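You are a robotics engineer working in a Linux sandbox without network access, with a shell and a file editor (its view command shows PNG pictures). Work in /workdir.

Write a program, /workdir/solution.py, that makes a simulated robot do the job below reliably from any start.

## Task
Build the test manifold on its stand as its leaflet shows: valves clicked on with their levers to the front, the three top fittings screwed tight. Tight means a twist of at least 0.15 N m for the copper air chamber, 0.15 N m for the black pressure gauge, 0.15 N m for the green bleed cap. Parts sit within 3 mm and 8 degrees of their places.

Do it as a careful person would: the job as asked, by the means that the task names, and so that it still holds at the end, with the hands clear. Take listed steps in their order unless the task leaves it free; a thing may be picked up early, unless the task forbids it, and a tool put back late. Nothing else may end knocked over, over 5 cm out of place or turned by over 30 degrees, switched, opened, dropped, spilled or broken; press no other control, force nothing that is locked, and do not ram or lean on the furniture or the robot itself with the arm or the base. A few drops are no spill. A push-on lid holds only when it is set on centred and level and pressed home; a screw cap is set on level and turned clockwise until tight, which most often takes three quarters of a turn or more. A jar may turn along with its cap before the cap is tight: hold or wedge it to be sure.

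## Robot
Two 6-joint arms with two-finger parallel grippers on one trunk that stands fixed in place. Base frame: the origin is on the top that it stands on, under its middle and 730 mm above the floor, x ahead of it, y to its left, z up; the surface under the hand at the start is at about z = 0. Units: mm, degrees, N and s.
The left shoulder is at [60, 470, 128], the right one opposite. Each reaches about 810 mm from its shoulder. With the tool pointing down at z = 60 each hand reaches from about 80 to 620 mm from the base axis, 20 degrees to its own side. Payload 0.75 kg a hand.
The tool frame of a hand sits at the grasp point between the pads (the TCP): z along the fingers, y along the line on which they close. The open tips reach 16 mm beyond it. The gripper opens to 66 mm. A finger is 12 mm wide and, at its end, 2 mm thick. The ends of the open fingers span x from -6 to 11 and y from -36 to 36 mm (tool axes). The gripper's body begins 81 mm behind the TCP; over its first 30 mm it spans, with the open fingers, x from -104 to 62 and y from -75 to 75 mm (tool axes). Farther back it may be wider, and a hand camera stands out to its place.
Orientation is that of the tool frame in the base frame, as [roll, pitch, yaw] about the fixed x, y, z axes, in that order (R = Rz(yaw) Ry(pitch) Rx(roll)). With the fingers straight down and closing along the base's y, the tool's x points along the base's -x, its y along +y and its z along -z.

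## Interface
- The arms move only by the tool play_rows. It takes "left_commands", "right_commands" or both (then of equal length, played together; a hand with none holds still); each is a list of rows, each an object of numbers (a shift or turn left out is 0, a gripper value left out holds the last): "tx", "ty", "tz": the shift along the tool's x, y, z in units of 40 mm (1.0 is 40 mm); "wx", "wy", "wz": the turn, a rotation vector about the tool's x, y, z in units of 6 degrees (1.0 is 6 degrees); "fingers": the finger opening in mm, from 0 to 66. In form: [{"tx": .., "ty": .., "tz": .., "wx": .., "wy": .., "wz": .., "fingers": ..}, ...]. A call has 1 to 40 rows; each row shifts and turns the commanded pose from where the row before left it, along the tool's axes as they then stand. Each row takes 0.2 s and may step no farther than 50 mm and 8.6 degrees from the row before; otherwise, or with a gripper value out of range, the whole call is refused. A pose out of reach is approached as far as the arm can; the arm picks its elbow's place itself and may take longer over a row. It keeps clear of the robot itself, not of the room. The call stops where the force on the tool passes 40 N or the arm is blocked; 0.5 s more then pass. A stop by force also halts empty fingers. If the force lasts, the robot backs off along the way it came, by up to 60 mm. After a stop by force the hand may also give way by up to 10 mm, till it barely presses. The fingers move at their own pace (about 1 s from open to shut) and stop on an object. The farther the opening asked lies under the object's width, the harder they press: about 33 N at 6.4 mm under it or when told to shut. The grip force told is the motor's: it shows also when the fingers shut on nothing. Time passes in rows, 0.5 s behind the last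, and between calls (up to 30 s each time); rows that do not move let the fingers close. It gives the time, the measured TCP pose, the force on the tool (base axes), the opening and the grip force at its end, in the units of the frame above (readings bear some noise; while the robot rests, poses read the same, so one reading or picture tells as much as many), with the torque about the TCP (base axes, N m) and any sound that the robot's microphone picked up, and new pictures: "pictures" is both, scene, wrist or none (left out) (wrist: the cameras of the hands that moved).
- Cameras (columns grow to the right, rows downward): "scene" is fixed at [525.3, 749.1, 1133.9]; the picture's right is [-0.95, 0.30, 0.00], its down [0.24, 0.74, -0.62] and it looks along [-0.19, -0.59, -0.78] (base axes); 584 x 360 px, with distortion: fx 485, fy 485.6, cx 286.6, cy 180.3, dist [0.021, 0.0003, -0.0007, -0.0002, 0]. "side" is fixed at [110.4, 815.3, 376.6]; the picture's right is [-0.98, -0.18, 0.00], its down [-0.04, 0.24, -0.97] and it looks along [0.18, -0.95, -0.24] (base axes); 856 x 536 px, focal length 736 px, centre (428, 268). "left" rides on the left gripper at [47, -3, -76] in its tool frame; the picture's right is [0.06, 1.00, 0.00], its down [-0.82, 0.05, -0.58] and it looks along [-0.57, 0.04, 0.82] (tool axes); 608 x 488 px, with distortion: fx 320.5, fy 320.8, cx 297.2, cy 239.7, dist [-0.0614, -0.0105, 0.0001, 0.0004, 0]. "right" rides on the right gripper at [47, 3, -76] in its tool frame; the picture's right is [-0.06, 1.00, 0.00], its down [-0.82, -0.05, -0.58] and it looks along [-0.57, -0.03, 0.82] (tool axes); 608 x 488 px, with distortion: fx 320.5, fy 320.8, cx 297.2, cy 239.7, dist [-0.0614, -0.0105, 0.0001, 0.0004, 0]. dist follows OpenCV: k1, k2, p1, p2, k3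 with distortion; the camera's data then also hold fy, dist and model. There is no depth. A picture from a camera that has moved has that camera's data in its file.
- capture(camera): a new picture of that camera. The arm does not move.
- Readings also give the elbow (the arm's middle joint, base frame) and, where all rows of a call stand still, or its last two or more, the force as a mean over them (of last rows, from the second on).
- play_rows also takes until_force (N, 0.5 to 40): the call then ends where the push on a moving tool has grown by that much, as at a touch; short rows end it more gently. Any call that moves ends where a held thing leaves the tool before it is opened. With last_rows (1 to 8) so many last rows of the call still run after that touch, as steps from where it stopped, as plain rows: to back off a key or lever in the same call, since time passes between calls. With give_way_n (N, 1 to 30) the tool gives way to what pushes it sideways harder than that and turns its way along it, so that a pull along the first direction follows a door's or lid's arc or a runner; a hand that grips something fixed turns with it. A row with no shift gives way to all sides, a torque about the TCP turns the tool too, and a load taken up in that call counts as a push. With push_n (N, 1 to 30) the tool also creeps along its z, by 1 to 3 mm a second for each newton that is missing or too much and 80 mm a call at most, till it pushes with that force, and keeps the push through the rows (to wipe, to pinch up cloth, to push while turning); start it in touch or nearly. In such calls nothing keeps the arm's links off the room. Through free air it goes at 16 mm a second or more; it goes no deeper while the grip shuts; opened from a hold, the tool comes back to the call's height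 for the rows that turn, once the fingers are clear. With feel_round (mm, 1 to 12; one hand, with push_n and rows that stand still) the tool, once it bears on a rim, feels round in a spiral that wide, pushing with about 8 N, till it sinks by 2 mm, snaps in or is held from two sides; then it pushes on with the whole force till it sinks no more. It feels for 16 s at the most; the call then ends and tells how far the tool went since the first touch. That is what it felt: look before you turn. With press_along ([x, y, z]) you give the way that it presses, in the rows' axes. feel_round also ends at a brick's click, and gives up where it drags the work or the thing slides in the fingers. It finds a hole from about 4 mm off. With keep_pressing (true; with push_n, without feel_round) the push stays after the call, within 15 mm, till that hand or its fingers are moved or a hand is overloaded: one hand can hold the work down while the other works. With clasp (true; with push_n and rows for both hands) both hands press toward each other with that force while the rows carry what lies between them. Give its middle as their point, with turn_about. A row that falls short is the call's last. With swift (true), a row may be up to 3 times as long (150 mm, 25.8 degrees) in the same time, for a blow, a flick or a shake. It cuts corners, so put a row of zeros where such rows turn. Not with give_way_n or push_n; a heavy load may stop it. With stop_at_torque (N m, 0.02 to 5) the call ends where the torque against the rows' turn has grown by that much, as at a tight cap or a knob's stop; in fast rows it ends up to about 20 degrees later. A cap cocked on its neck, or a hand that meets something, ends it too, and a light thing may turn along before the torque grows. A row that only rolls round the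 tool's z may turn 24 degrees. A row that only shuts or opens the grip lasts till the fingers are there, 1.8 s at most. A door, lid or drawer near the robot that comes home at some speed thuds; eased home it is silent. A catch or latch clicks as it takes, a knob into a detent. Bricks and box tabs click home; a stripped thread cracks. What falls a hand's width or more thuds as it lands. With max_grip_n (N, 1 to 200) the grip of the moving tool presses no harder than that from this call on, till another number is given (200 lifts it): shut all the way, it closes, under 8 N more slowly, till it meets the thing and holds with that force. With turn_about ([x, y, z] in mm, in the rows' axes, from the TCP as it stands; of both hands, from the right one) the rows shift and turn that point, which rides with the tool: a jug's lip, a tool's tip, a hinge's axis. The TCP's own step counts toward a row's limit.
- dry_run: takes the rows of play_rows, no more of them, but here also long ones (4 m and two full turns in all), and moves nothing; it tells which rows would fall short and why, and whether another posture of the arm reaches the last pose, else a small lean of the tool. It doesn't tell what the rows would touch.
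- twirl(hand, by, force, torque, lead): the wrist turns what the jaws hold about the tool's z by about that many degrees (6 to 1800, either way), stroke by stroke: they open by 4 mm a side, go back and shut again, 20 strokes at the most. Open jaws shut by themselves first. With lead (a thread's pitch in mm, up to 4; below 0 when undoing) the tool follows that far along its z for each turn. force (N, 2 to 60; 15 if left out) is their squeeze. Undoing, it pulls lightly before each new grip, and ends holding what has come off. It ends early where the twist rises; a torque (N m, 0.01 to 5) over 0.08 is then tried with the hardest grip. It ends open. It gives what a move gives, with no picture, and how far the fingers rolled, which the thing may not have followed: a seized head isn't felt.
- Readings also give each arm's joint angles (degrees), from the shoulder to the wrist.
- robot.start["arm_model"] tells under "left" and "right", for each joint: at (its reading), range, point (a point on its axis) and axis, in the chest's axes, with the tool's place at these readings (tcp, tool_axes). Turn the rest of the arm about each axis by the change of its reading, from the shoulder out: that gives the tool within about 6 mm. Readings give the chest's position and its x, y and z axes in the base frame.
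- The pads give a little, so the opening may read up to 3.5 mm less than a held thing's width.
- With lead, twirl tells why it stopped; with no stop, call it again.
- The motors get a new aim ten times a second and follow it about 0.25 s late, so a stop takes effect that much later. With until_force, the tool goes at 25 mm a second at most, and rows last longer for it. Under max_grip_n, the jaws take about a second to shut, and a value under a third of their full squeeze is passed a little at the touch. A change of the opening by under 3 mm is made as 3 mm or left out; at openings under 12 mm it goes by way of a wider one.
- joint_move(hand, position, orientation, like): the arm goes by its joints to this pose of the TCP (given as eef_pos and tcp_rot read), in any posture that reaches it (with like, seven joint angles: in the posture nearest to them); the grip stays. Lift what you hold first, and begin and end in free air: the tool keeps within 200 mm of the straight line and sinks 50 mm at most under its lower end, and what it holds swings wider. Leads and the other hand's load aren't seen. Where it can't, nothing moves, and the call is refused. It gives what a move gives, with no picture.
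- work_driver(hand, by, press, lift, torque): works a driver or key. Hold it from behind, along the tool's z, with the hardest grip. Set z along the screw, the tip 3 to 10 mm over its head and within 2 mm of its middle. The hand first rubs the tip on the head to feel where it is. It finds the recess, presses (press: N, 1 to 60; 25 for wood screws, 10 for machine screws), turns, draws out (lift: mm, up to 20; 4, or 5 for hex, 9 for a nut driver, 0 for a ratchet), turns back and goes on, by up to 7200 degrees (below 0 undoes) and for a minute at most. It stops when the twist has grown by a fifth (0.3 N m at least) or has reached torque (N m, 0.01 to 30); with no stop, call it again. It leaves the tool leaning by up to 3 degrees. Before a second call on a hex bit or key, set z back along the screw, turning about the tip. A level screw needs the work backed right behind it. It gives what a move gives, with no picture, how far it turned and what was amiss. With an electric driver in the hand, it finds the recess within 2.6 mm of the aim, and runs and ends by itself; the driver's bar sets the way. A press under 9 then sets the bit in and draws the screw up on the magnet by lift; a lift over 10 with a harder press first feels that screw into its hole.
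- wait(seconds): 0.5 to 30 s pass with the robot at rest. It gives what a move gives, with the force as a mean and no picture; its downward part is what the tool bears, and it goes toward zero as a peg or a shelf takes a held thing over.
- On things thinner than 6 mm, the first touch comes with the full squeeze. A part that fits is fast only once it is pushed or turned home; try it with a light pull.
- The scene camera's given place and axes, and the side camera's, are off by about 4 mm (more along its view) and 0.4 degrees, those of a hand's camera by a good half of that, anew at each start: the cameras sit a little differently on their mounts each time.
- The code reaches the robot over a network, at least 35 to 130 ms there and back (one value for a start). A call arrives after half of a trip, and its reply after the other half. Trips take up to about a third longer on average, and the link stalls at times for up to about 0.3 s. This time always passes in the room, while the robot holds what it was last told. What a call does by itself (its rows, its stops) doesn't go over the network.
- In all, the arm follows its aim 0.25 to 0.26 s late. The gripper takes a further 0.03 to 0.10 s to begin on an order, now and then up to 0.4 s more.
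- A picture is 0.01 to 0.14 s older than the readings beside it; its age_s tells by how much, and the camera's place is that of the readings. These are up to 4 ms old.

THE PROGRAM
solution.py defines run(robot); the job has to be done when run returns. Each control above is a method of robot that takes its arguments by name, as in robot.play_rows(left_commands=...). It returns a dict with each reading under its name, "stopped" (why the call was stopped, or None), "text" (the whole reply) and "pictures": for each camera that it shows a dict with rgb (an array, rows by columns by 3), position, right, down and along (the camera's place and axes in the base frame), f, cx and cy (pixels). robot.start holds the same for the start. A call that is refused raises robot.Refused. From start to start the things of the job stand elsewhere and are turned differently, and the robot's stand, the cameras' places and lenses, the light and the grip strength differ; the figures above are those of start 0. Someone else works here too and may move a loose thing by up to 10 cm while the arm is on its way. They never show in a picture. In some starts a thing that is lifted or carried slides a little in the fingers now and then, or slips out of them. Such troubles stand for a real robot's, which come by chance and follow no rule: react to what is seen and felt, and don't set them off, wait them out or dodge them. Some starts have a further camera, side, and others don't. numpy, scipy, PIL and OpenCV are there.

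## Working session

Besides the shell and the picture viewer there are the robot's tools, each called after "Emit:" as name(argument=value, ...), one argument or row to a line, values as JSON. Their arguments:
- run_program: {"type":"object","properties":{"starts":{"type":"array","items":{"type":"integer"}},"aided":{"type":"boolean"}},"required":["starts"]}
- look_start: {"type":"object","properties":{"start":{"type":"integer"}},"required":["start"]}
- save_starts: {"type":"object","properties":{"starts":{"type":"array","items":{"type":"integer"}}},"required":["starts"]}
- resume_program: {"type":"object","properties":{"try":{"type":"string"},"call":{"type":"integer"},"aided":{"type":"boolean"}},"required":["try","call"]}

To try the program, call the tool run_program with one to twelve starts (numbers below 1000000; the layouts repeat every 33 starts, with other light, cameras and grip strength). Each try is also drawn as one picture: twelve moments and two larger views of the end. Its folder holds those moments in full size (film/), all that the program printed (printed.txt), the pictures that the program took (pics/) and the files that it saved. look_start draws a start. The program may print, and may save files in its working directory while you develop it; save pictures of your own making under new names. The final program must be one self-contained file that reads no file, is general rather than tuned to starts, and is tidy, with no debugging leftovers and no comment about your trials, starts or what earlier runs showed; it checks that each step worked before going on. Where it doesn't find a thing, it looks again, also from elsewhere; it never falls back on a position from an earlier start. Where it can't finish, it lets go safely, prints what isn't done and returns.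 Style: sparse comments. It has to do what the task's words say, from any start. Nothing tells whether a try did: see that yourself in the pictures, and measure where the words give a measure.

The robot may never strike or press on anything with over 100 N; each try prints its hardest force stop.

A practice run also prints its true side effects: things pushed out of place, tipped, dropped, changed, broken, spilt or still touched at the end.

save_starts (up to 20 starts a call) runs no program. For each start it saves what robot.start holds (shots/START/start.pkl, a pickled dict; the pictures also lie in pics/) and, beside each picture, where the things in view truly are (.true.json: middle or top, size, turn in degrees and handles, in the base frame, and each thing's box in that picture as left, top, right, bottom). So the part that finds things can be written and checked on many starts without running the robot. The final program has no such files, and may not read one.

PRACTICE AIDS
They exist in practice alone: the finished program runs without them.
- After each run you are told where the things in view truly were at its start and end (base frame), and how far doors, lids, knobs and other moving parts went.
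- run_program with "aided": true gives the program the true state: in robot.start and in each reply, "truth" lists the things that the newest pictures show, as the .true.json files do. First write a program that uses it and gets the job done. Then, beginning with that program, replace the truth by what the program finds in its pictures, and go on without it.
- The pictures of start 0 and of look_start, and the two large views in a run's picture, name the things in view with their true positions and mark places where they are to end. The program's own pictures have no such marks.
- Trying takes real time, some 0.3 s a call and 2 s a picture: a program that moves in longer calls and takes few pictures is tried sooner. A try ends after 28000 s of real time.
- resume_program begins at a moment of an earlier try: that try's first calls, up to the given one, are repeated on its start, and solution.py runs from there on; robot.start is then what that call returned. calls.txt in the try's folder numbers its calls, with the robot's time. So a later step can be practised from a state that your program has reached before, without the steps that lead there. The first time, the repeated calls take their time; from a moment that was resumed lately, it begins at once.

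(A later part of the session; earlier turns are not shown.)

Emit:
run_program(
  starts=[45,46,47,50,52,55,56,57,59,60,61,64],
  aided=true,
)

```text
start 45: the program ran to its end; ended at 1563 s after 750 calls; force stops 0; side effects: none; picture: runs/034_start45/film.png
truly, at the start (base frame, mm): copper pipe middle [442.0, 232.0, 62.0], turned -90.0 degrees; copper pipe middle [386.0, 233.0, 62.0], turned -90.0 degrees; copper pipe middle [330.0, 233.0, 62.0], turned -90.0 degrees; foam pipe sleeve middle [454.0, 21.0, 27.0], turned 138.0 degrees; foam pipe sleeve middle [181.0, -88.0, 27.0], turned -67.0 degrees; brass header middle [389.0, -231.0, 23.0], turned -128.0 degrees; red shut-off valve middle [350.0, 151.0, 47.0], turned -90.0 degrees; yellow shut-off valve middle [120.0, 99.0, 14.0], turned 113.0 degrees; blue shut-off valve middle [390.0, 154.0, 26.0], turned 139.0 degrees; copper air chamber middle [193.0, -210.0, 14.0], turned 4.0 degrees; black pressure gauge middle [335.0, -381.0, 31.0], turned -15.0 degrees; green bleed cap middle [473.0, -103.0, 14.0], turned -128.0 degrees; pipe peg board middle [327.0, 193.0, 15.0], turned -90.0 degrees; fittings peg board middle [320.0, -326.0, 11.0], turned -90.0 degrees; owners label middle [420.0, 385.0, 75.0], turned -90.0 degrees; blue touch-up pot middle [305.0, 375.0, 24.0], turned -90.0 degrees
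truly, at the end (base frame, mm): copper pipe middle [310.0, -170.0, 130.0], turned 56.0 degrees; copper pipe middle [310.0, -90.0, 130.0], turned -124.0 degrees; copper pipe middle [310.0, -10.0, 130.0], turned -78.0 degrees; foam pipe sleeve middle [310.0, -10.0, 127.0], turned 156.0 degrees; foam pipe sleeve middle [309.0, -170.0, 127.0], turned -94.0 degrees; brass header middle [310.0, -90.0, 192.0], turned -90.0 degrees; red shut-off valve middle [304.0, -10.0, 65.0], turned -89.0 degrees; yellow shut-off valve middle [303.0, -90.0, 65.0], turned -90.0 degrees; blue shut-off valve middle [303.0, -170.0, 65.0], turned -91.0 degrees; copper air chamber middle [310.0, -10.0, 251.0], turned 171.0 degrees; black pressure gauge middle [310.0, -90.0, 231.0], turned 87.0 degrees; green bleed cap middle [310.0, -170.0, 226.0], turned -13.0 degrees; red key box middle [210.0, 375.0, 15.0], turned -87.0 degrees; blue touch-up pot middle [305.0, 375.0, 24.0], turned -90.0 degrees; owners label middle [420.0, 385.0, 75.0], turned -90.0 degrees; yellow knob box middle [210.0, 465.0, 18.0], turned -87.0 degrees

start 46: the program ran to its end; ended at 1636 s after 730 calls; force stops 0; side effects: none; picture: runs/034_start46/film.png
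truly, at the start (base frame, mm): copper pipe middle [474.0, 198.0, 62.0], turned -88.0 degrees; copper pipe middle [418.0, 196.0, 62.0], turned -88.0 degrees; copper pipe middle [362.0, 194.0, 62.0], turned -88.0 degrees; foam pipe sleeve middle [289.0, 273.0, 27.0], turned 140.0 degrees; foam pipe sleeve middle [165.0, -58.0, 27.0], turned 157.0 degrees; brass header middle [204.0, -287.0, 39.0], turned 179.0 degrees; red shut-off valve middle [337.0, 118.0, 26.0], turned -157.0 degrees; yellow shut-off valve middle [147.0, 114.0, 14.0], turned 125.0 degrees; blue shut-off valve middle [461.0, 115.0, 47.0], turned -88.0 degrees; copper air chamber middle [411.0, -229.0, 18.0], turned 65.0 degrees; black pressure gauge middle [227.0, -427.0, 25.0], turned -49.0 degrees; green bleed cap middle [354.0, -121.0, 26.0], turned -87.0 degrees; owners label middle [470.0, 385.0, 75.0], turned -90.0 degrees; pipe peg board middle [360.0, 153.0, 15.0], turned -88.0 degrees; blue touch-up pot middle [355.0, 375.0, 24.0], turned -90.0 degrees; label feeder middle [496.0, 385.0, 38.0], turned -90.0 degrees
truly, at the end (base frame, mm): copper pipe middle [362.0, -89.0, 130.0], turned -23.0 degrees; copper pipe middle [361.0, -169.0, 130.0], turned 107.0 degrees; copper pipe middle [360.0, -10.0, 130.0], turned -102.0 degrees; foam pipe sleeve middle [289.0, 273.0, 27.0], turned 140.0 degrees; foam pipe sleeve middle [360.0, -10.0, 127.0], turned 145.0 degrees; brass header middle [204.0, -287.0, 39.0], turned 179.0 degrees; red shut-off valve middle [354.0, -10.0, 65.0], turned -90.0 degrees; yellow shut-off valve middle [354.0, -89.0, 65.0], turned -91.0 degrees; blue shut-off valve middle [354.0, -170.0, 65.0], turned -91.0 degrees; copper air chamber middle [411.0, -229.0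, 18.0], turned 65.0 degrees; black pressure gauge middle [227.0, -427.0, 25.0], turned -49.0 degrees; green bleed cap middle [170.0, -143.0, 14.0], turned 88.0 degrees; red key box middle [260.0, 375.0, 15.0], turned -87.0 degrees; blue touch-up pot middle [355.0, 375.0, 24.0], turned -90.0 degrees; yellow knob box middle [260.0, 465.0, 18.0], turned -87.0 degrees; green touch-up pot middle [355.0, 465.0, 24.0], turned -90.0 degrees
Stopped: the right arm was stopped: True

start 47: the program ran to its end; ended at 1933 s after 970 calls; force stops 0; side effects: none; picture: runs/034_start47/film.png
truly, at the start (base frame, mm): copper pipe middle [476.0, 149.0, 62.0], turned -98.0 degrees; copper pipe middle [420.0, 157.0, 62.0], turned -98.0 degrees; copper pipe middle [365.0, 165.0, 62.0], turned -98.0 degrees; foam pipe sleeve middle [430.0, 259.0, 27.0], turned 11.0 degrees; foam pipe sleeve middle [189.0, 143.0, 27.0], turned -117.0 degrees; brass header middle [258.0, -326.0, 44.0], turned 52.0 degrees; red shut-off valve middle [373.0, 81.0, 47.0], turned -98.0 degrees; yellow shut-off valve middle [310.0, 99.0, 26.0], turned 96.0 degrees; blue shut-off valve middle [448.0, 70.0, 47.0], turned -98.0 degrees; copper air chamber middle [232.0, -110.0, 14.0], turned -70.0 degrees; black pressure gauge middle [420.0, -147.0, 21.0], turned 144.0 degrees; green bleed cap middle [534.0, -212.0, 14.0], turned 145.0 degrees; pipe peg board middle [356.0, 126.0, 15.0], turned -98.0 degrees; blue touch-up pot middle [355.0, 375.0, 24.0], turned -90.0 degrees; owners label middle [470.0, 385.0, 75.0], turned -90.0 degrees; red key box middle [260.0, 375.0, 15.0], turned -87.0 degrees
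truly, at the end (base frame, mm): copper pipe middle [359.0, -170.0, 130.0], turned 57.0 degrees; copper pipe middle [359.0, -90.0, 130.0], turned -124.0 degrees; copper pipe middle [360.0, -10.0, 130.0], turned -122.0 degrees; foam pipe sleeve middle [359.0, -170.0, 127.0], turned -28.0 degrees; foam pipe sleeve middle [360.0, -10.0, 127.0], turned 78.0 degrees; brass header middle [360.0, -90.0, 192.0], turned -90.0 degrees; red shut-off valve middle [354.0, -10.0, 65.0], turned -88.0 degrees; yellow shut-off valve middle [353.0, -90.0, 65.0], turned -90.0 degrees; blue shut-off valve middle [353.0, -170.0, 65.0], turned -90.0 degrees; copper air chamber middle [360.0, -10.0, 251.0], turned 61.0 degrees; black pressure gauge middle [360.0, -90.0, 231.0], turned 160.0 degrees; green bleed cap middle [359.0, -170.0, 226.0], turned -141.0 degrees; red key box middle [260.0, 375.0, 15.0], turned -87.0 degrees; blue touch-up pot middle [355.0, 375.0, 24.0], turned -90.0 degrees; yellow knob box middle [260.0, 465.0, 18.0], turned -87.0 degrees; green touch-up pot middle [355.0, 465.0, 24.0], turned -90.0 degrees

start 50: the program ran to its end; ended at 1901 s after 959 calls; force stops 0; side effects: none; picture: runs/034_start50/film.png
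truly, at the start (base frame, mm): copper pipe middle [338.0, 212.0, 62.0], turned -68.0 degrees; copper pipe middle [286.0, 192.0, 62.0], turned -68.0 degrees; copper pipe middle [234.0, 171.0, 62.0], turned -68.0 degrees; foam pipe sleeve middle [48.0, 192.0, 16.0], turned 45.0 degrees; foam pipe sleeve middle [407.0, 94.0, 27.0], turned 117.0 degrees; brass header middle [197.0, -169.0, 32.0], turned 2.0 degrees; red shut-off valve middle [217.0, 70.0, 26.0], turned -5.0 degrees; yellow shut-off valve middle [118.0, 35.0, 23.0], turned -123.0 degrees; blue shut-off valve middle [386.0, 144.0, 27.0], turned -162.0 degrees; copper air chamber middle [237.0, -446.0, 14.0], turned -153.0 degrees; black pressure gauge middle [437.0, -97.0, 19.0], turned 16.0 degrees; green bleed cap middle [422.0, -356.0, 26.0], turned -178.0 degrees; pipe peg board middle [246.0, 133.0, 15.0], turned -68.0 degrees; fittings peg board middle [375.0, -320.0, 11.0], turned -92.0 degrees; leaflet middle [648.0, -135.0, 133.0], turned -93.0 degrees; blue touch-up pot middle [355.0, 375.0, 24.0], turned -90.0 degrees
truly, at the end (base frame, mm): copper pipe middle [360.0, -170.0, 130.0], turned 11.0 degrees; copper pipe middle [360.0, -90.0, 130.0], turned -80.0 degrees; copper pipe middle [360.0, -10.0, 130.0], turned -56.0 degrees; foam pipe sleeve middle [359.0, -170.0, 127.0], turned 45.0 degrees; foam pipe sleeve middle [360.0, -10.0, 127.0], turned 76.0 degrees; brass header middle [360.0, -90.0, 192.0], turned -90.0 degrees; red shut-off valve middle [354.0, -10.0, 65.0], turned -90.0 degrees; yellow shut-off valve middle [354.0, -90.0, 65.0], turned -92.0 degrees; blue shut-off valve middle [353.0, -170.0, 65.0], turned -90.0 degrees; copper air chamber middle [360.0, -10.0, 251.0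], turned 57.0 degrees; black pressure gauge middle [360.0, -90.0, 231.0], turned 94.0 degrees; green bleed cap middle [359.0, -170.0, 226.0], turned -152.0 degrees; red key box middle [260.0, 375.0, 15.0], turned -87.0 degrees; blue touch-up pot middle [355.0, 375.0, 24.0], turned -90.0 degrees; yellow knob box middle [260.0, 465.0, 18.0], turned -87.0 degrees; green touch-up pot middle [355.0, 465.0, 24.0], turned -90.0 degrees

start 52: the program ran to its end; ended at 1840 s after 899 calls; force stops 0; side effects: none; picture: runs/034_start52/film.png
truly, at the start (base frame, mm): copper pipe middle [520.0, 203.0, 62.0], turned -91.0 degrees; copper pipe middle [464.0, 204.0, 62.0], turned -91.0 degrees; copper pipe middle [408.0, 204.0, 62.0], turned -91.0 degrees; foam pipe sleeve middle [187.0, 165.0, 27.0], turned -84.0 degrees; foam pipe sleeve middle [348.0, -123.0, 39.0], turned 105.0 degrees; brass header middle [200.0, -261.0, 32.0], turned -156.0 degrees; red shut-off valve middle [326.0, 139.0, 28.0], turned 162.0 degrees; yellow shut-off valve middle [234.0, 117.0, 14.0], turned -168.0 degrees; blue shut-off valve middle [503.0, 121.0, 47.0], turned -91.0 degrees; copper air chamber middle [448.0, -100.0, 14.0], turned 166.0 degrees; black pressure gauge middle [528.0, -361.0, 31.0], turned -76.0 degrees; green bleed cap middle [336.0, -57.0, 26.0], turned 29.0 degrees; pipe peg board middle [405.0, 164.0, 15.0], turned -91.0 degrees; owners label middle [470.0, 385.0, 75.0], turned -90.0 degrees; blue touch-up pot middle [355.0, 375.0, 24.0], turned -90.0 degrees; red key box middle [260.0, 375.0, 15.0], turned -87.0 degrees
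truly, at the end (base frame, mm): copper pipe middle [359.0, -170.0, 130.0], turned 33.0 degrees; copper pipe middle [360.0, -90.0, 130.0], turned -124.0 degrees; copper pipe middle [360.0, -10.0, 130.0], turned -103.0 degrees; foam pipe sleeve middle [359.0, -170.0, 127.0], turned -112.0 degrees; foam pipe sleeve middle [360.0, -10.0, 127.0], turned 106.0 degrees; brass header middle [360.0, -90.0, 192.0], turned -90.0 degrees; red shut-off valve middle [353.0, -10.0, 65.0], turned -91.0 degrees; yellow shut-off valve middle [353.0, -90.0, 65.0], turned -90.0 degrees; blue shut-off valve middle [353.0, -170.0, 65.0], turned -91.0 degrees; copper air chamber middle [360.0, -10.0, 251.0], turned 80.0 degrees; black pressure gauge middle [360.0, -90.0, 231.0], turned -119.0 degrees; green bleed cap middle [359.0, -170.0, 226.0], turned -32.0 degrees; red key box middle [260.0, 375.0, 15.0], turned -87.0 degrees; blue touch-up pot middle [355.0, 375.0, 24.0], turned -90.0 degrees; yellow knob box middle [260.0, 465.0, 18.0], turned -87.0 degrees; green touch-up pot middle [355.0, 465.0, 24.0], turned -90.0 degrees

start 55: the program ran to its end; ended at 1839 s after 917 calls; force stops 0; side effects: none; picture: runs/034_start55/film.png
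truly, at the start (base frame, mm): copper pipe middle [507.0, 216.0, 62.0], turned -99.0 degrees; copper pipe middle [452.0, 224.0, 62.0], turned -99.0 degrees; copper pipe middle [397.0, 233.0, 62.0], turned -99.0 degrees; foam pipe sleeve middle [215.0, 34.0, 27.0], turned 76.0 degrees; foam pipe sleeve middle [158.0, 201.0, 27.0], turned 165.0 degrees; brass header middle [277.0, -240.0, 24.0], turned -35.0 degrees; red shut-off valve middle [370.0, 170.0, 26.0], turned 111.0 degrees; yellow shut-off valve middle [190.0, 91.0, 14.0], turned -12.0 degrees; blue shut-off valve middle [479.0, 137.0, 47.0], turned -99.0 degrees; copper air chamber middle [390.0, -119.0, 26.0], turned 160.0 degrees; black pressure gauge middle [497.0, -352.0, 31.0], turned 163.0 degrees; green bleed cap middle [181.0, -104.0, 14.0], turned 90.0 degrees; pipe peg board middle [388.0, 194.0, 15.0], turned -99.0 degrees; blue touch-up pot middle [355.0, 375.0, 24.0], turned -90.0 degrees; red key box middle [260.0, 375.0, 15.0], turned -87.0 degrees; owners label middle [470.0, 385.0, 75.0], turned -90.0 degrees
truly, at the end (base frame, mm): copper pipe middle [358.0, -170.0, 130.0], turned 33.0 degrees; copper pipe middle [360.0, -90.0, 130.0], turned -124.0 degrees; copper pipe middle [359.0, -10.0, 130.0], turned -126.0 degrees; foam pipe sleeve middle [360.0, -10.0, 127.0], turned 30.0 degrees; foam pipe sleeve middle [358.0, -170.0, 127.0], turned 41.0 degrees; brass header middle [358.0, -89.0, 192.0], turned -90.0 degrees; red shut-off valve middle [353.0, -10.0, 65.0], turned -91.0 degrees; yellow shut-off valve middle [353.0, -90.0, 65.0], turned -91.0 degrees; blue shut-off valve middle [353.0, -170.0, 65.0], turned -91.0 degrees; copper air chamber middle [358.0, -9.0, 251.0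], turned 149.0 degrees; black pressure gauge middle [358.0, -89.0, 231.0], turned 134.0 degrees; green bleed cap middle [358.0, -169.0, 226.0], turned 107.0 degrees; red key box middle [260.0, 375.0, 15.0], turned -87.0 degrees; blue touch-up pot middle [355.0, 375.0, 24.0], turned -90.0 degrees; yellow knob box middle [260.0, 465.0, 18.0], turned -87.0 degrees; green touch-up pot middle [355.0, 465.0, 24.0], turned -90.0 degrees

start 56: the program ran to its end; ended at 1923 s after 964 calls; force stops 0; side effects: none; picture: runs/034_start56/film.png
truly, at the start (base frame, mm): copper pipe middle [432.0, 207.0, 62.0], turned -105.0 degrees; copper pipe middle [378.0, 221.0, 62.0], turned -105.0 degrees; copper pipe middle [324.0, 235.0, 62.0], turned -105.0 degrees; foam pipe sleeve middle [521.0, 213.0, 16.0], turned -95.0 degrees; foam pipe sleeve middle [430.0, 298.0, 16.0], turned -17.0 degrees; brass header middle [149.0, -86.0, 32.0], turned 109.0 degrees; red shut-off valve middle [378.0, 157.0, 26.0], turned 134.0 degrees; yellow shut-off valve middle [278.0, 189.0, 26.0], turned 58.0 degrees; blue shut-off valve middle [459.0, 123.0, 20.0], turned -67.0 degrees; copper air chamber middle [281.0, -336.0, 26.0], turned -37.0 degrees; black pressure gauge middle [185.0, -298.0, 19.0], turned -166.0 degrees; green bleed cap middle [344.0, -444.0, 26.0], turned 69.0 degrees; pipe peg board middle [311.0, 197.0, 15.0], turned -105.0 degrees; blue touch-up pot middle [355.0, 375.0, 24.0], turned -90.0 degrees; red key box middle [260.0, 375.0, 15.0], turned -87.0 degrees; owners label middle [470.0, 385.0, 75.0], turned -90.0 degrees
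truly, at the end (base frame, mm): copper pipe middle [360.0, -170.0, 130.0], turned 56.0 degrees; copper pipe middle [360.0, -90.0, 130.0], turned -121.0 degrees; copper pipe middle [360.0, -10.0, 130.0], turned -125.0 degrees; foam pipe sleeve middle [359.0, -169.0, 127.0], turned -68.0 degrees; foam pipe sleeve middle [360.0, -10.0, 127.0], turned -172.0 degrees; brass header middle [359.0, -90.0, 192.0], turned -90.0 degrees; red shut-off valve middle [354.0, -10.0, 65.0], turned -91.0 degrees; yellow shut-off valve middle [354.0, -90.0, 65.0], turned -91.0 degrees; blue shut-off valve middle [353.0, -170.0, 65.0], turned -91.0 degrees; copper air chamber middle [359.0, -10.0, 251.0], turned -153.0 degrees; black pressure gauge middle [359.0, -90.0, 231.0], turned 154.0 degrees; green bleed cap middle [359.0, -170.0, 226.0], turned 112.0 degrees; red key box middle [260.0, 375.0, 15.0], turned -87.0 degrees; blue touch-up pot middle [355.0, 375.0, 24.0], turned -90.0 degrees; fittings peg board middle [340.0, -367.0, 11.0], turned -110.0 degrees; yellow knob box middle [260.0, 465.0, 18.0], turned -87.0 degrees

start 57: the program ran to its end; ended at 2053 s after 1080 calls; force stops 0; side effects: none; picture: runs/034_start57/film.png
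truly, at the start (base frame, mm): copper pipe middle [458.0, 163.0, 62.0], turned -109.0 degrees; copper pipe middle [405.0, 181.0, 62.0], turned -109.0 degrees; copper pipe middle [352.0, 199.0, 62.0], turned -109.0 degrees; foam pipe sleeve middle [552.0, 174.0, 27.0], turned 149.0 degrees; foam pipe sleeve middle [250.0, -124.0, 27.0], turned 150.0 degrees; brass header middle [307.0, -442.0, 44.0], turned 83.0 degrees; red shut-off valve middle [279.0, 117.0, 26.0], turned -129.0 degrees; yellow shut-off valve middle [154.0, 150.0, 14.0], turned -30.0 degrees; blue shut-off valve middle [462.0, 57.0, 23.0], turned -49.0 degrees; copper air chamber middle [368.0, -281.0, 13.0], turned 98.0 degrees; black pressure gauge middle [509.0, -372.0, 31.0], turned 173.0 degrees; green bleed cap middle [530.0, -281.0, 15.0], turned -97.0 degrees; pipe peg board middle [337.0, 162.0, 15.0], turned -109.0 degrees; owners label middle [470.0, 385.0, 75.0], turned -90.0 degrees; blue touch-up pot middle [355.0, 375.0, 24.0], turned -90.0 degrees; red key box middle [260.0, 375.0, 15.0], turned -87.0 degrees
truly, at the end (base frame, mm): copper pipe middle [360.0, -170.0, 130.0], turned 57.0 degrees; copper pipe middle [360.0, -10.0, 130.0], turned -146.0 degrees; copper pipe middle [360.0, -90.0, 130.0], turned -144.0 degrees; foam pipe sleeve middle [359.0, -169.0, 127.0], turned 175.0 degrees; foam pipe sleeve middle [360.0, -10.0, 127.0], turned 160.0 degrees; brass header middle [360.0, -90.0, 192.0], turned -90.0 degrees; red shut-off valve middle [354.0, -10.0, 65.0], turned -90.0 degrees; yellow shut-off valve middle [354.0, -90.0, 65.0], turned -91.0 degrees; blue shut-off valve middle [353.0, -170.0, 65.0], turned -90.0 degrees; copper air chamber middle [360.0,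 -10.0, 251.0], turned -28.0 degrees; black pressure gauge middle [360.0, -90.0, 231.0], turned 94.0 degrees; green bleed cap middle [360.0, -170.0, 226.0], turned 165.0 degrees; red key box middle [260.0, 375.0, 15.0], turned -87.0 degrees; blue touch-up pot middle [355.0, 375.0, 24.0], turned -90.0 degrees; fittings peg board middle [373.0, -370.0, 11.0], turned -83.0 degrees; green touch-up pot middle [355.0, 465.0, 24.0], turned -90.0 degrees

start 59: the program ran to its end; ended at 1610 s after 771 calls; force stops 0; side effects: none; picture: runs/034_start59/film.png
truly, at the start (base frame, mm): copper pipe middle [492.0, 214.0, 62.0], turned -92.0 degrees; copper pipe middle [436.0, 217.0, 62.0], turned -92.0 degrees; copper pipe middle [380.0, 219.0, 62.0], turned -92.0 degrees; foam pipe sleeve middle [190.0, 136.0, 27.0], turned -27.0 degrees; foam pipe sleeve middle [288.0, -36.0, 27.0], turned 79.0 degrees; brass header middle [190.0, -157.0, 14.0], turned 67.0 degrees; red shut-off valve middle [397.0, 136.0, 47.0], turned -92.0 degrees; yellow shut-off valve middle [324.0, 148.0, 26.0], turned -40.0 degrees; blue shut-off valve middle [472.0, 133.0, 47.0], turned -92.0 degrees; copper air chamber middle [499.0, -274.0, 25.0], turned 114.0 degrees; black pressure gauge middle [388.0, -113.0, 31.0], turned -7.0 degrees; green bleed cap middle [472.0, -443.0, 14.0], turned 147.0 degrees; pipe peg board middle [375.0, 179.0, 15.0], turned -92.0 degrees; fittings peg board middle [356.0, -312.0, 11.0], turned -86.0 degrees; blue touch-up pot middle [355.0, 375.0, 24.0], turned -90.0 degrees; owners label middle [470.0, 385.0, 75.0], turned -90.0 degrees
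truly, at the end (base frame, mm): copper pipe middle [360.0, -170.0, 130.0], turned 55.0 degrees; copper pipe middle [360.0, -90.0, 130.0], turned -125.0 degrees; copper pipe middle [360.0, -10.0, 130.0], turned -101.0 degrees; foam pipe sleeve middle [359.0, -170.0, 127.0], turned 12.0 degrees; foam pipe sleeve middle [360.0, -10.0, 127.0], turned 64.0 degrees; brass header middle [360.0, -90.0, 192.0], turned -90.0 degrees; red shut-off valve middle [353.0, -10.0, 65.0], turned -90.0 degrees; yellow shut-off valve middle [354.0, -90.0, 65.0], turned -90.0 degrees; blue shut-off valve middle [353.0, -170.0, 65.0], turned -90.0 degrees; copper air chamber middle [360.0, -10.0, 251.0], turned -85.0 degrees; black pressure gauge middle [360.0, -90.0, 231.0], turned -33.0 degrees; green bleed cap middle [360.0, -170.0, 226.0], turned -150.0 degrees; red key box middle [260.0, 375.0, 15.0], turned -87.0 degrees; blue touch-up pot middle [355.0, 375.0, 24.0], turned -90.0 degrees; yellow knob box middle [260.0, 465.0, 18.0], turned -87.0 degrees; green touch-up pot middle [355.0, 465.0, 24.0], turned -90.0 degrees

start 60: the program ran to its end; ended at 1788 s after 901 calls; force stops 0; side effects: none; picture: runs/034_start60/film.png
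truly, at the start (base frame, mm): copper pipe middle [440.0, 177.0, 62.0], turned -90.0 degrees; copper pipe middle [384.0, 177.0, 62.0], turned -90.0 degrees; copper pipe middle [328.0, 176.0, 62.0], turned -90.0 degrees; foam pipe sleeve middle [196.0, -9.0, 27.0], turned 5.0 degrees; foam pipe sleeve middle [219.0, 250.0, 27.0], turned 12.0 degrees; brass header middle [398.0, -225.0, 32.0], turned -177.0 degrees; red shut-off valve middle [349.0, 94.0, 47.0], turned -90.0 degrees; yellow shut-off valve middle [163.0, 95.0, 20.0], turned 131.0 degrees; blue shut-off valve middle [460.0, 102.0, 27.0], turned -152.0 degrees; copper air chamber middle [240.0, -263.0, 25.0], turned -101.0 degrees; black pressure gauge middle [344.0, -48.0, 31.0], turned 34.0 degrees; green bleed cap middle [335.0, -438.0, 14.0], turned 69.0 degrees; pipe peg board middle [325.0, 136.0, 15.0], turned -90.0 degrees; fittings peg board middle [370.0, -325.0, 11.0], turned -90.0 degrees; blue touch-up pot middle [355.0, 375.0, 24.0], turned -90.0 degrees; owners label middle [470.0, 385.0, 75.0], turned -90.0 degrees
truly, at the end (base frame, mm): copper pipe middle [360.0, -170.0, 130.0], turned 35.0 degrees; copper pipe middle [360.0, -10.0, 130.0], turned -103.0 degrees; copper pipe middle [360.0, -90.0, 130.0], turned -102.0 degrees; foam pipe sleeve middle [361.0, -10.0, 127.0], turned -60.0 degrees; foam pipe sleeve middle [359.0, -170.0, 127.0], turned -11.0 degrees; brass header middle [360.0, -90.0, 192.0], turned -90.0 degrees; red shut-off valve middle [354.0, -10.0, 65.0], turned -91.0 degrees; yellow shut-off valve middle [354.0, -90.0, 65.0], turned -91.0 degrees; blue shut-off valve middle [353.0, -170.0, 65.0], turned -90.0 degrees; copper air chamber middle [360.0, -10.0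, 251.0], turned 36.0 degrees; black pressure gauge middle [360.0, -90.0, 231.0], turned 75.0 degrees; green bleed cap middle [361.0, -170.0, 226.0], turned 93.0 degrees; red key box middle [260.0, 375.0, 15.0], turned -87.0 degrees; blue touch-up pot middle [355.0, 375.0, 24.0], turned -90.0 degrees; green touch-up pot middle [355.0, 465.0, 24.0], turned -90.0 degrees; fittings peg board middle [370.0, -325.0, 11.0], turned -90.0 degrees

start 61: the program ran to its end; ended at 1570 s after 747 calls; force stops 0; side effects: none; picture: runs/034_start61/film.png
truly, at the start (base frame, mm): copper pipe middle [393.0, 238.0, 62.0], turned -73.0 degrees; copper pipe middle [339.0, 221.0, 62.0], turned -73.0 degrees; copper pipe middle [286.0, 205.0, 62.0], turned -73.0 degrees; foam pipe sleeve middle [148.0, 246.0, 16.0], turned 19.0 degrees; foam pipe sleeve middle [260.0, -76.0, 27.0], turned 123.0 degrees; brass header middle [375.0, -457.0, 32.0], turned -161.0 degrees; red shut-off valve middle [349.0, 94.0, 22.0], turned -85.0 degrees; yellow shut-off valve middle [154.0, 60.0, 19.0], turned -121.0 degrees; blue shut-off valve middle [401.0, 155.0, 47.0], turned -73.0 degrees; copper air chamber middle [480.0, -228.0, 18.0], turned -174.0 degrees; black pressure gauge middle [247.0, -174.0, 19.0], turned 21.0 degrees; green bleed cap middle [497.0, -95.0, 14.0], turned 44.0 degrees; pipe peg board middle [295.0, 166.0, 15.0], turned -73.0 degrees; blue touch-up pot middle [355.0, 375.0, 24.0], turned -90.0 degrees; leaflet middle [648.0, -61.0, 133.0], turned -95.0 degrees; red key box middle [260.0, 375.0, 15.0], turned -87.0 degrees
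truly, at the end (base frame, mm): copper pipe middle [358.0, -169.0, 130.0], turned -10.0 degrees; copper pipe middle [360.0, -90.0, 130.0], turned 28.0 degrees; copper pipe middle [360.0, -10.0, 130.0], turned -80.0 degrees; foam pipe sleeve middle [358.0, -169.0, 127.0], turned -82.0 degrees; foam pipe sleeve middle [360.0, -10.0, 127.0], turned 121.0 degrees; brass header middle [359.0, -89.0, 192.0], turned -90.0 degrees; red shut-off valve middle [354.0, -10.0, 65.0], turned -89.0 degrees; yellow shut-off valve middle [354.0, -90.0, 65.0], turned -90.0 degrees; blue shut-off valve middle [353.0, -170.0, 65.0], turned -90.0 degrees; copper air chamber middle [358.0, -9.0, 251.0], turned 26.0 degrees; black pressure gauge middle [358.0, -89.0, 231.0], turned 57.0 degrees; green bleed cap middle [358.0, -169.0, 227.0], turned 96.0 degrees; red key box middle [260.0, 375.0, 15.0], turned -87.0 degrees; yellow knob box middle [260.0, 465.0, 18.0], turned -87.0 degrees; blue touch-up pot middle [355.0, 375.0, 24.0], turned -90.0 degrees; green touch-up pot middle [355.0, 465.0, 24.0], turned -90.0 degrees

start 64: the program ran to its end; ended at 1870 s after 905 calls; force stops 0; side effects: none; picture: runs/034_start64/film.png
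truly, at the start (base frame, mm): copper pipe middle [399.0, 183.0, 62.0], turned -87.0 degrees; copper pipe middle [343.0, 180.0, 62.0], turned -87.0 degrees; copper pipe middle [287.0, 177.0, 62.0], turned -87.0 degrees; foam pipe sleeve middle [431.0, 14.0, 16.0], turned 14.0 degrees; foam pipe sleeve middle [421.0, 282.0, 27.0], turned -37.0 degrees; brass header middle [212.0, -204.0, 32.0], turned 47.0 degrees; red shut-off valve middle [298.0, 85.0, 26.0], turned -16.0 degrees; yellow shut-off valve middle [115.0, 69.0, 18.0], turned -149.0 degrees; blue shut-off valve middle [386.0, 100.0, 47.0], turned -87.0 degrees; copper air chamber middle [389.0, -151.0, 26.0], turned -76.0 degrees; black pressure gauge middle [267.0, -461.0, 19.0], turned -112.0 degrees; green bleed cap middle [492.0, -87.0, 14.0], turned -16.0 degrees; pipe peg board middle [286.0, 137.0, 15.0], turned -87.0 degrees; fittings peg board middle [354.0, -307.0, 11.0], turned -85.0 degrees; blue touch-up pot middle [355.0, 375.0, 24.0], turned -90.0 degrees; owners label middle [470.0, 385.0, 75.0], turned -90.0 degrees
truly, at the end (base frame, mm): copper pipe middle [360.0, -170.0, 130.0], turned 33.0 degrees; copper pipe middle [360.0, -10.0, 130.0], turned -105.0 degrees; copper pipe middle [360.0, -90.0, 130.0], turned -99.0 degrees; foam pipe sleeve middle [360.0, -10.0, 127.0], turned 126.0 degrees; foam pipe sleeve middle [359.0, -170.0, 127.0], turned 41.0 degrees; brass header middle [360.0, -90.0, 192.0], turned -90.0 degrees; red shut-off valve middle [354.0, -10.0, 65.0], turned -90.0 degrees; yellow shut-off valve middle [354.0, -90.0, 65.0], turned -90.0 degrees; blue shut-off valve middle [353.0, -170.0, 65.0], turned -91.0 degrees; copper air chamber middle [359.0, -10.0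, 251.0], turned -25.0 degrees; black pressure gauge middle [360.0, -90.0, 231.0], turned 49.0 degrees; green bleed cap middle [360.0, -170.0, 226.0], turned 66.0 degrees; red key box middle [260.0, 375.0, 15.0], turned -87.0 degrees; blue touch-up pot middle [355.0, 375.0, 24.0], turned -90.0 degrees; yellow knob box middle [260.0, 465.0, 18.0], turned -87.0 degrees; green touch-up pot middle [355.0, 465.0, 24.0], turned -90.0 degrees
```

```bash
cd /workdir; for s in 45 47 50 52 55 56 57 59 60 61 64; do echo "== $s: $(grep -c 'no thread' runs/034_start$s/log.txt) flips; $(grep -E '^  est' runs/034_start$s/log.txt | tail -1 | cut -c1-150)"; grep -E '^(TROUBLE|CRASH|STOPPED)' runs/034_start$s/log.txt | cut -c17-130; done; echo; grep -E '^(TROUBLE|CRASH|STOPPED|END|checkpoint s)|pick|spot|onward|grip|gone|best|reply' <(awk '/checkpoint step7/{f=1} f' runs/034_start46/log.txt) | cut -c1-220 | head -24; grep -E '^(TROUBLE|checkpoint s)' runs/034_start46/log.txt | cut -c1-140 | head -14
```

```text
== 45: 1 flips;   est header [-0.1  0.4 -0.2] cap [ 0.1  0.5 -0.8] gauge [-0.2  0.4  0. ] chamber [-0.4  0.5 -0.2] stand [310.82 -89.29] -0.06
== 47: 1 flips;   est header [-0.8  0.6 -0.1] cap [-1.4  0.6 -0.2] gauge [-1.   0.7  0.3] chamber [-0.5  0.7 -0.2] stand [362.31 -84.89] 0.55
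'out of reach') call 280 ['install', 'set_on', 'enter', 'peck', 'push', 'joints_at']
'out of reach') call 291 ['install', 'set_on', 'enter', 'peck', 'push', 'joints_at']
'the cap is not where it was') call 505 ['install', 'set_on', 'fetch', 'take', 'confirm']
== 50: 1 flips;   est header [-0.7  0.2 -0.2] cap [-1.1  0.2 -0.7] gauge [-1.1  0.5 -0. ] chamber [-0.7  0.2 -0.3] stand [359.31 -86.77] 0.46
'the yellow slipped out') call 157 ['install', 'set_on', 'fetch', 'hand_over', 'go', 'check']
'the blue is not in its place') call 276 ['install', 'inspect']
'the sleeve 2 is not seen in the hand') call 495 ['install', 'set_on', 'fetch', 'hand_over']
== 52: 0 flips;   est header [-0.9 -0.1 -0.2] cap [-1.4 -0.1 -0.7] gauge [-1.2  0.2  0.2] chamber [-1.2 -0.1 -0.1] stand [357.64 -92.56] -0.3
'the cap slipped out') call 560 ['install', 'set_on', 'hover', 'go', 'check']
'the gauge is not where it was') call 656 ['install', 'set_on', 'fetch', 'take', 'confirm']
== 55: 0 flips;   est header [-0.9 -0.2 -0.3] cap [-1.4 -0.2 -1. ] gauge [-1.5 -0.  -0.2] chamber [-1.5 -0.4  0. ] stand [360.71 -92.74] -0.34
'the header slipped out') call 499 ['install', 'set_on', 'fetch', 'retreat', 'slide', 'check']
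'the chamber slipped out') call 732 ['install', 'set_on', 'fetch', 'retreat', 'slide', 'check']
== 56: 1 flips;   est header [-0.6  0.5 -0.1] cap [-0.6  0.5 -0.5] gauge [-0.8  0.7  0.3] chamber [-1.   0.6 -0.1] stand [358.76 -88.86] 0.04
'out of reach') call 245 ['install', 'set_on', 'enter', 'lift', 'slide']
'the sleeve 1 has slid in the fingers') call 344 ['install', 'set_on', 'fetch', 'hand_over']
'the sleeve 1 has slid in the fingers') call 352 ['install', 'set_on', 'fetch', 'hand_over']
'the right hand met something') call 364 ['install', 'set_on', 'fetch', 'hand_over', 'settle']
== 57: 1 flips;   est header [ 0.3 -0.3 -0.2] cap [ 0.3 -0.4 -1. ] gauge [ 0.3 -0.4  0.1] chamber [ 0.  -0.6  0.4] stand [358.92 -94.61] -0.66
'the sleeve 2 is not seen in the hand') call 534 ['install', 'set_on', 'fetch', 'hand_over']
'the cap was missed') call 719 ['install', 'set_on', 'prepare', 'put_aside', 'fetch', 'take', 'take_hold']
== 59: 0 flips;   est header [-0.2 -0.2 -0.2] cap [-0.2 -0.4 -0.9] gauge [-0.3 -0.3  0. ] chamber [-0.5 -0.3  0.2] stand [351.12 -90.87] -0.07
'the right arm was stopped: stopped in row 3 (right hand): the held thing left the tool; the commanded pose is now
== 60: 1 flips;   est header [ 0.7 -0.2 -0.2] cap [ 0.8 -0.3 -0.8] gauge [ 0.7 -0.2  0.1] chamber [ 0.4 -0.4  0.1] stand [353.53 -90.22] -0.05
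'the sleeve 1 is not seen in the hand') call 342 ['install', 'set_on', 'fetch', 'hand_over']
'the cap is not where it was') call 663 ['install', 'set_on', 'fetch', 'take', 'confirm']
== 61: 0 flips;   est header [-1.   0.4 -0.2] cap [-1.6  0.5 -0.6] gauge [-1.6  0.6  0.1] chamber [-1.1  0.4 -0.1] stand [364.84 -95.3 ] -0.69
'the pipe 2 slipped out') call 230 ['install', 'set_on', 'hover', 'go', 'check']
'the cap is not where it was') call 479 ['install', 'set_on', 'fetch', 'take', 'confirm']
== 64: 1 flips;   est header [-0.4 -0.1 -0.2] cap [-0.5 -0.2 -0.8] gauge [-0.7 -0.1  0.1] chamber [-0.7 -0.2  0.3] stand [358.  -88.8] 0.27
'the red is not in its place') call 111 ['install', 'inspect']

checkpoint step7 615 1378.8 real 1905 cpu 176
  best sleeve 2 0.10/0.67 [  8.03 -35.21  30.21] [-0.7   0.45  0.55]
  best sleeve 2 0.18/0.65 [ 34.18 -26.63  13.13] [0.73 0.66 0.18]
  best sleeve 2 0.14/0.73 [ 42.05 -36.16  27.07] [0.73 0.66 0.15]
  best sleeve 2 0.30/0.75 [150.55 393.28  33.46] [0.89 0.42 0.18]
  best sleeve 2 0.59/0.92 [ -53.64 -419.48   30.36] [1.   0.04 0.05]
  pick sleeve 2 1.48 right (16.8, -15, 135, 0)
  reply right 1483.7 right hand out of reach, approached as far as the arm can: row 21 (row 21: the arm would meet the robot's body; short by 5.0 mm and 4.0 degrees)
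TROUBLE Trouble('the right arm was stopped: True') call 657 ['install', 'set_on', 'fetch', 'take', 'go', 'check']
  pick sleeve 2 1.48 right (16.8, -15, 135, 0)
  reply right 1487.6 right hand out of reach, approached as far as the arm can: row 1 (row 1: the arm would meet the robot's body; short by 4.0 mm and 3.0 degrees)
TROUBLE Trouble('the right arm was stopped: True') call 660 ['install', 'set_on', 'fetch', 'take', 'go', 'check']
  pick sleeve 2 1.48 right (16.8, -15, 135, 0)
  reply right 1491.5 right hand out of reach, approached as far as the arm can: row 1 (row 1: the arm would meet the robot's body; short by 10.0 mm and 8.0 degrees)
TROUBLE Trouble('the right arm was stopped: True') call 663 ['install', 'set_on', 'fetch', 'take', 'go', 'check']
  pick sleeve 2 1.49 right (16.8, -15, 135, 0)
  reply right 1515.8 right hand out of reach, approached as far as the arm can: row 25 (row 25: the arm would meet the robot's body; short by 26.0 mm and 0.0 degrees)
TROUBLE Trouble('the right arm was stopped: True') call 672 ['install', 'set_on', 'fetch', 'take', 'go', 'check']
  pick sleeve 2 1.49 right (16.8, -15, 135, 0)
  reply right 1519.8 right hand out of reach, approached as far as the arm can: row 1 (row 1: the arm would meet the robot's body; short by 29.0 mm and 1.0 degrees)
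TROUBLE Trouble('the right arm was stopped: True') call 675 ['install', 'set_on', 'fetch', 'take', 'go', 'check']
  pick sleeve 2 1.49 right (16.8, -15, 135, 0)
  reply right 1523.8 right hand out of reach, approached as far as the arm can: row 1 (row 1: the arm would meet the robot's body; short by 29.0 mm and 1.0 degrees)
TROUBLE Trouble('the right arm was stopped: True') call 678 ['install', 'set_on', 'fetch', 'take', 'go', 'check']
checkpoint survey 36 68.5 real 416 cpu 68
TROUBLE Trouble('the red has slid in the fingers') call 78 ['install', 'set_on', 'fetch', 'hand_over']
TROUBLE Trouble('the red is not in its place') call 131 ['install', 'inspect']
checkpoint step1 149 360.5 real 828 cpu 107
TROUBLE Trouble('the cap was missed') call 157 ['install', 'choose', 'put_aside', 'fetch', 'take', 'take_hold']
TROUBLE Trouble('things have moved') call 190 ['install', 'set_on', 'fetch', 'take']
checkpoint step2 248 567.5 real 1059 cpu 120
checkpoint step3 323 738.2 real 1238 cpu 138
TROUBLE Trouble('the pipe 2 is not where it was') call 338 ['install', 'set_on', 'fetch', 'take', 'confirm']
checkpoint step4 387 869.1 real 1372 cpu 146
checkpoint step5 439 981.9 real 1503 cpu 152
checkpoint step6 491 1101.9 real 1634 cpu 158
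TROUBLE Trouble('things have moved') call 506 ['install', 'set_on', 'fetch', 'take']
TROUBLE Trouble('things have moved') call 526 ['install', 'set_on', 'fetch', 'take']
```

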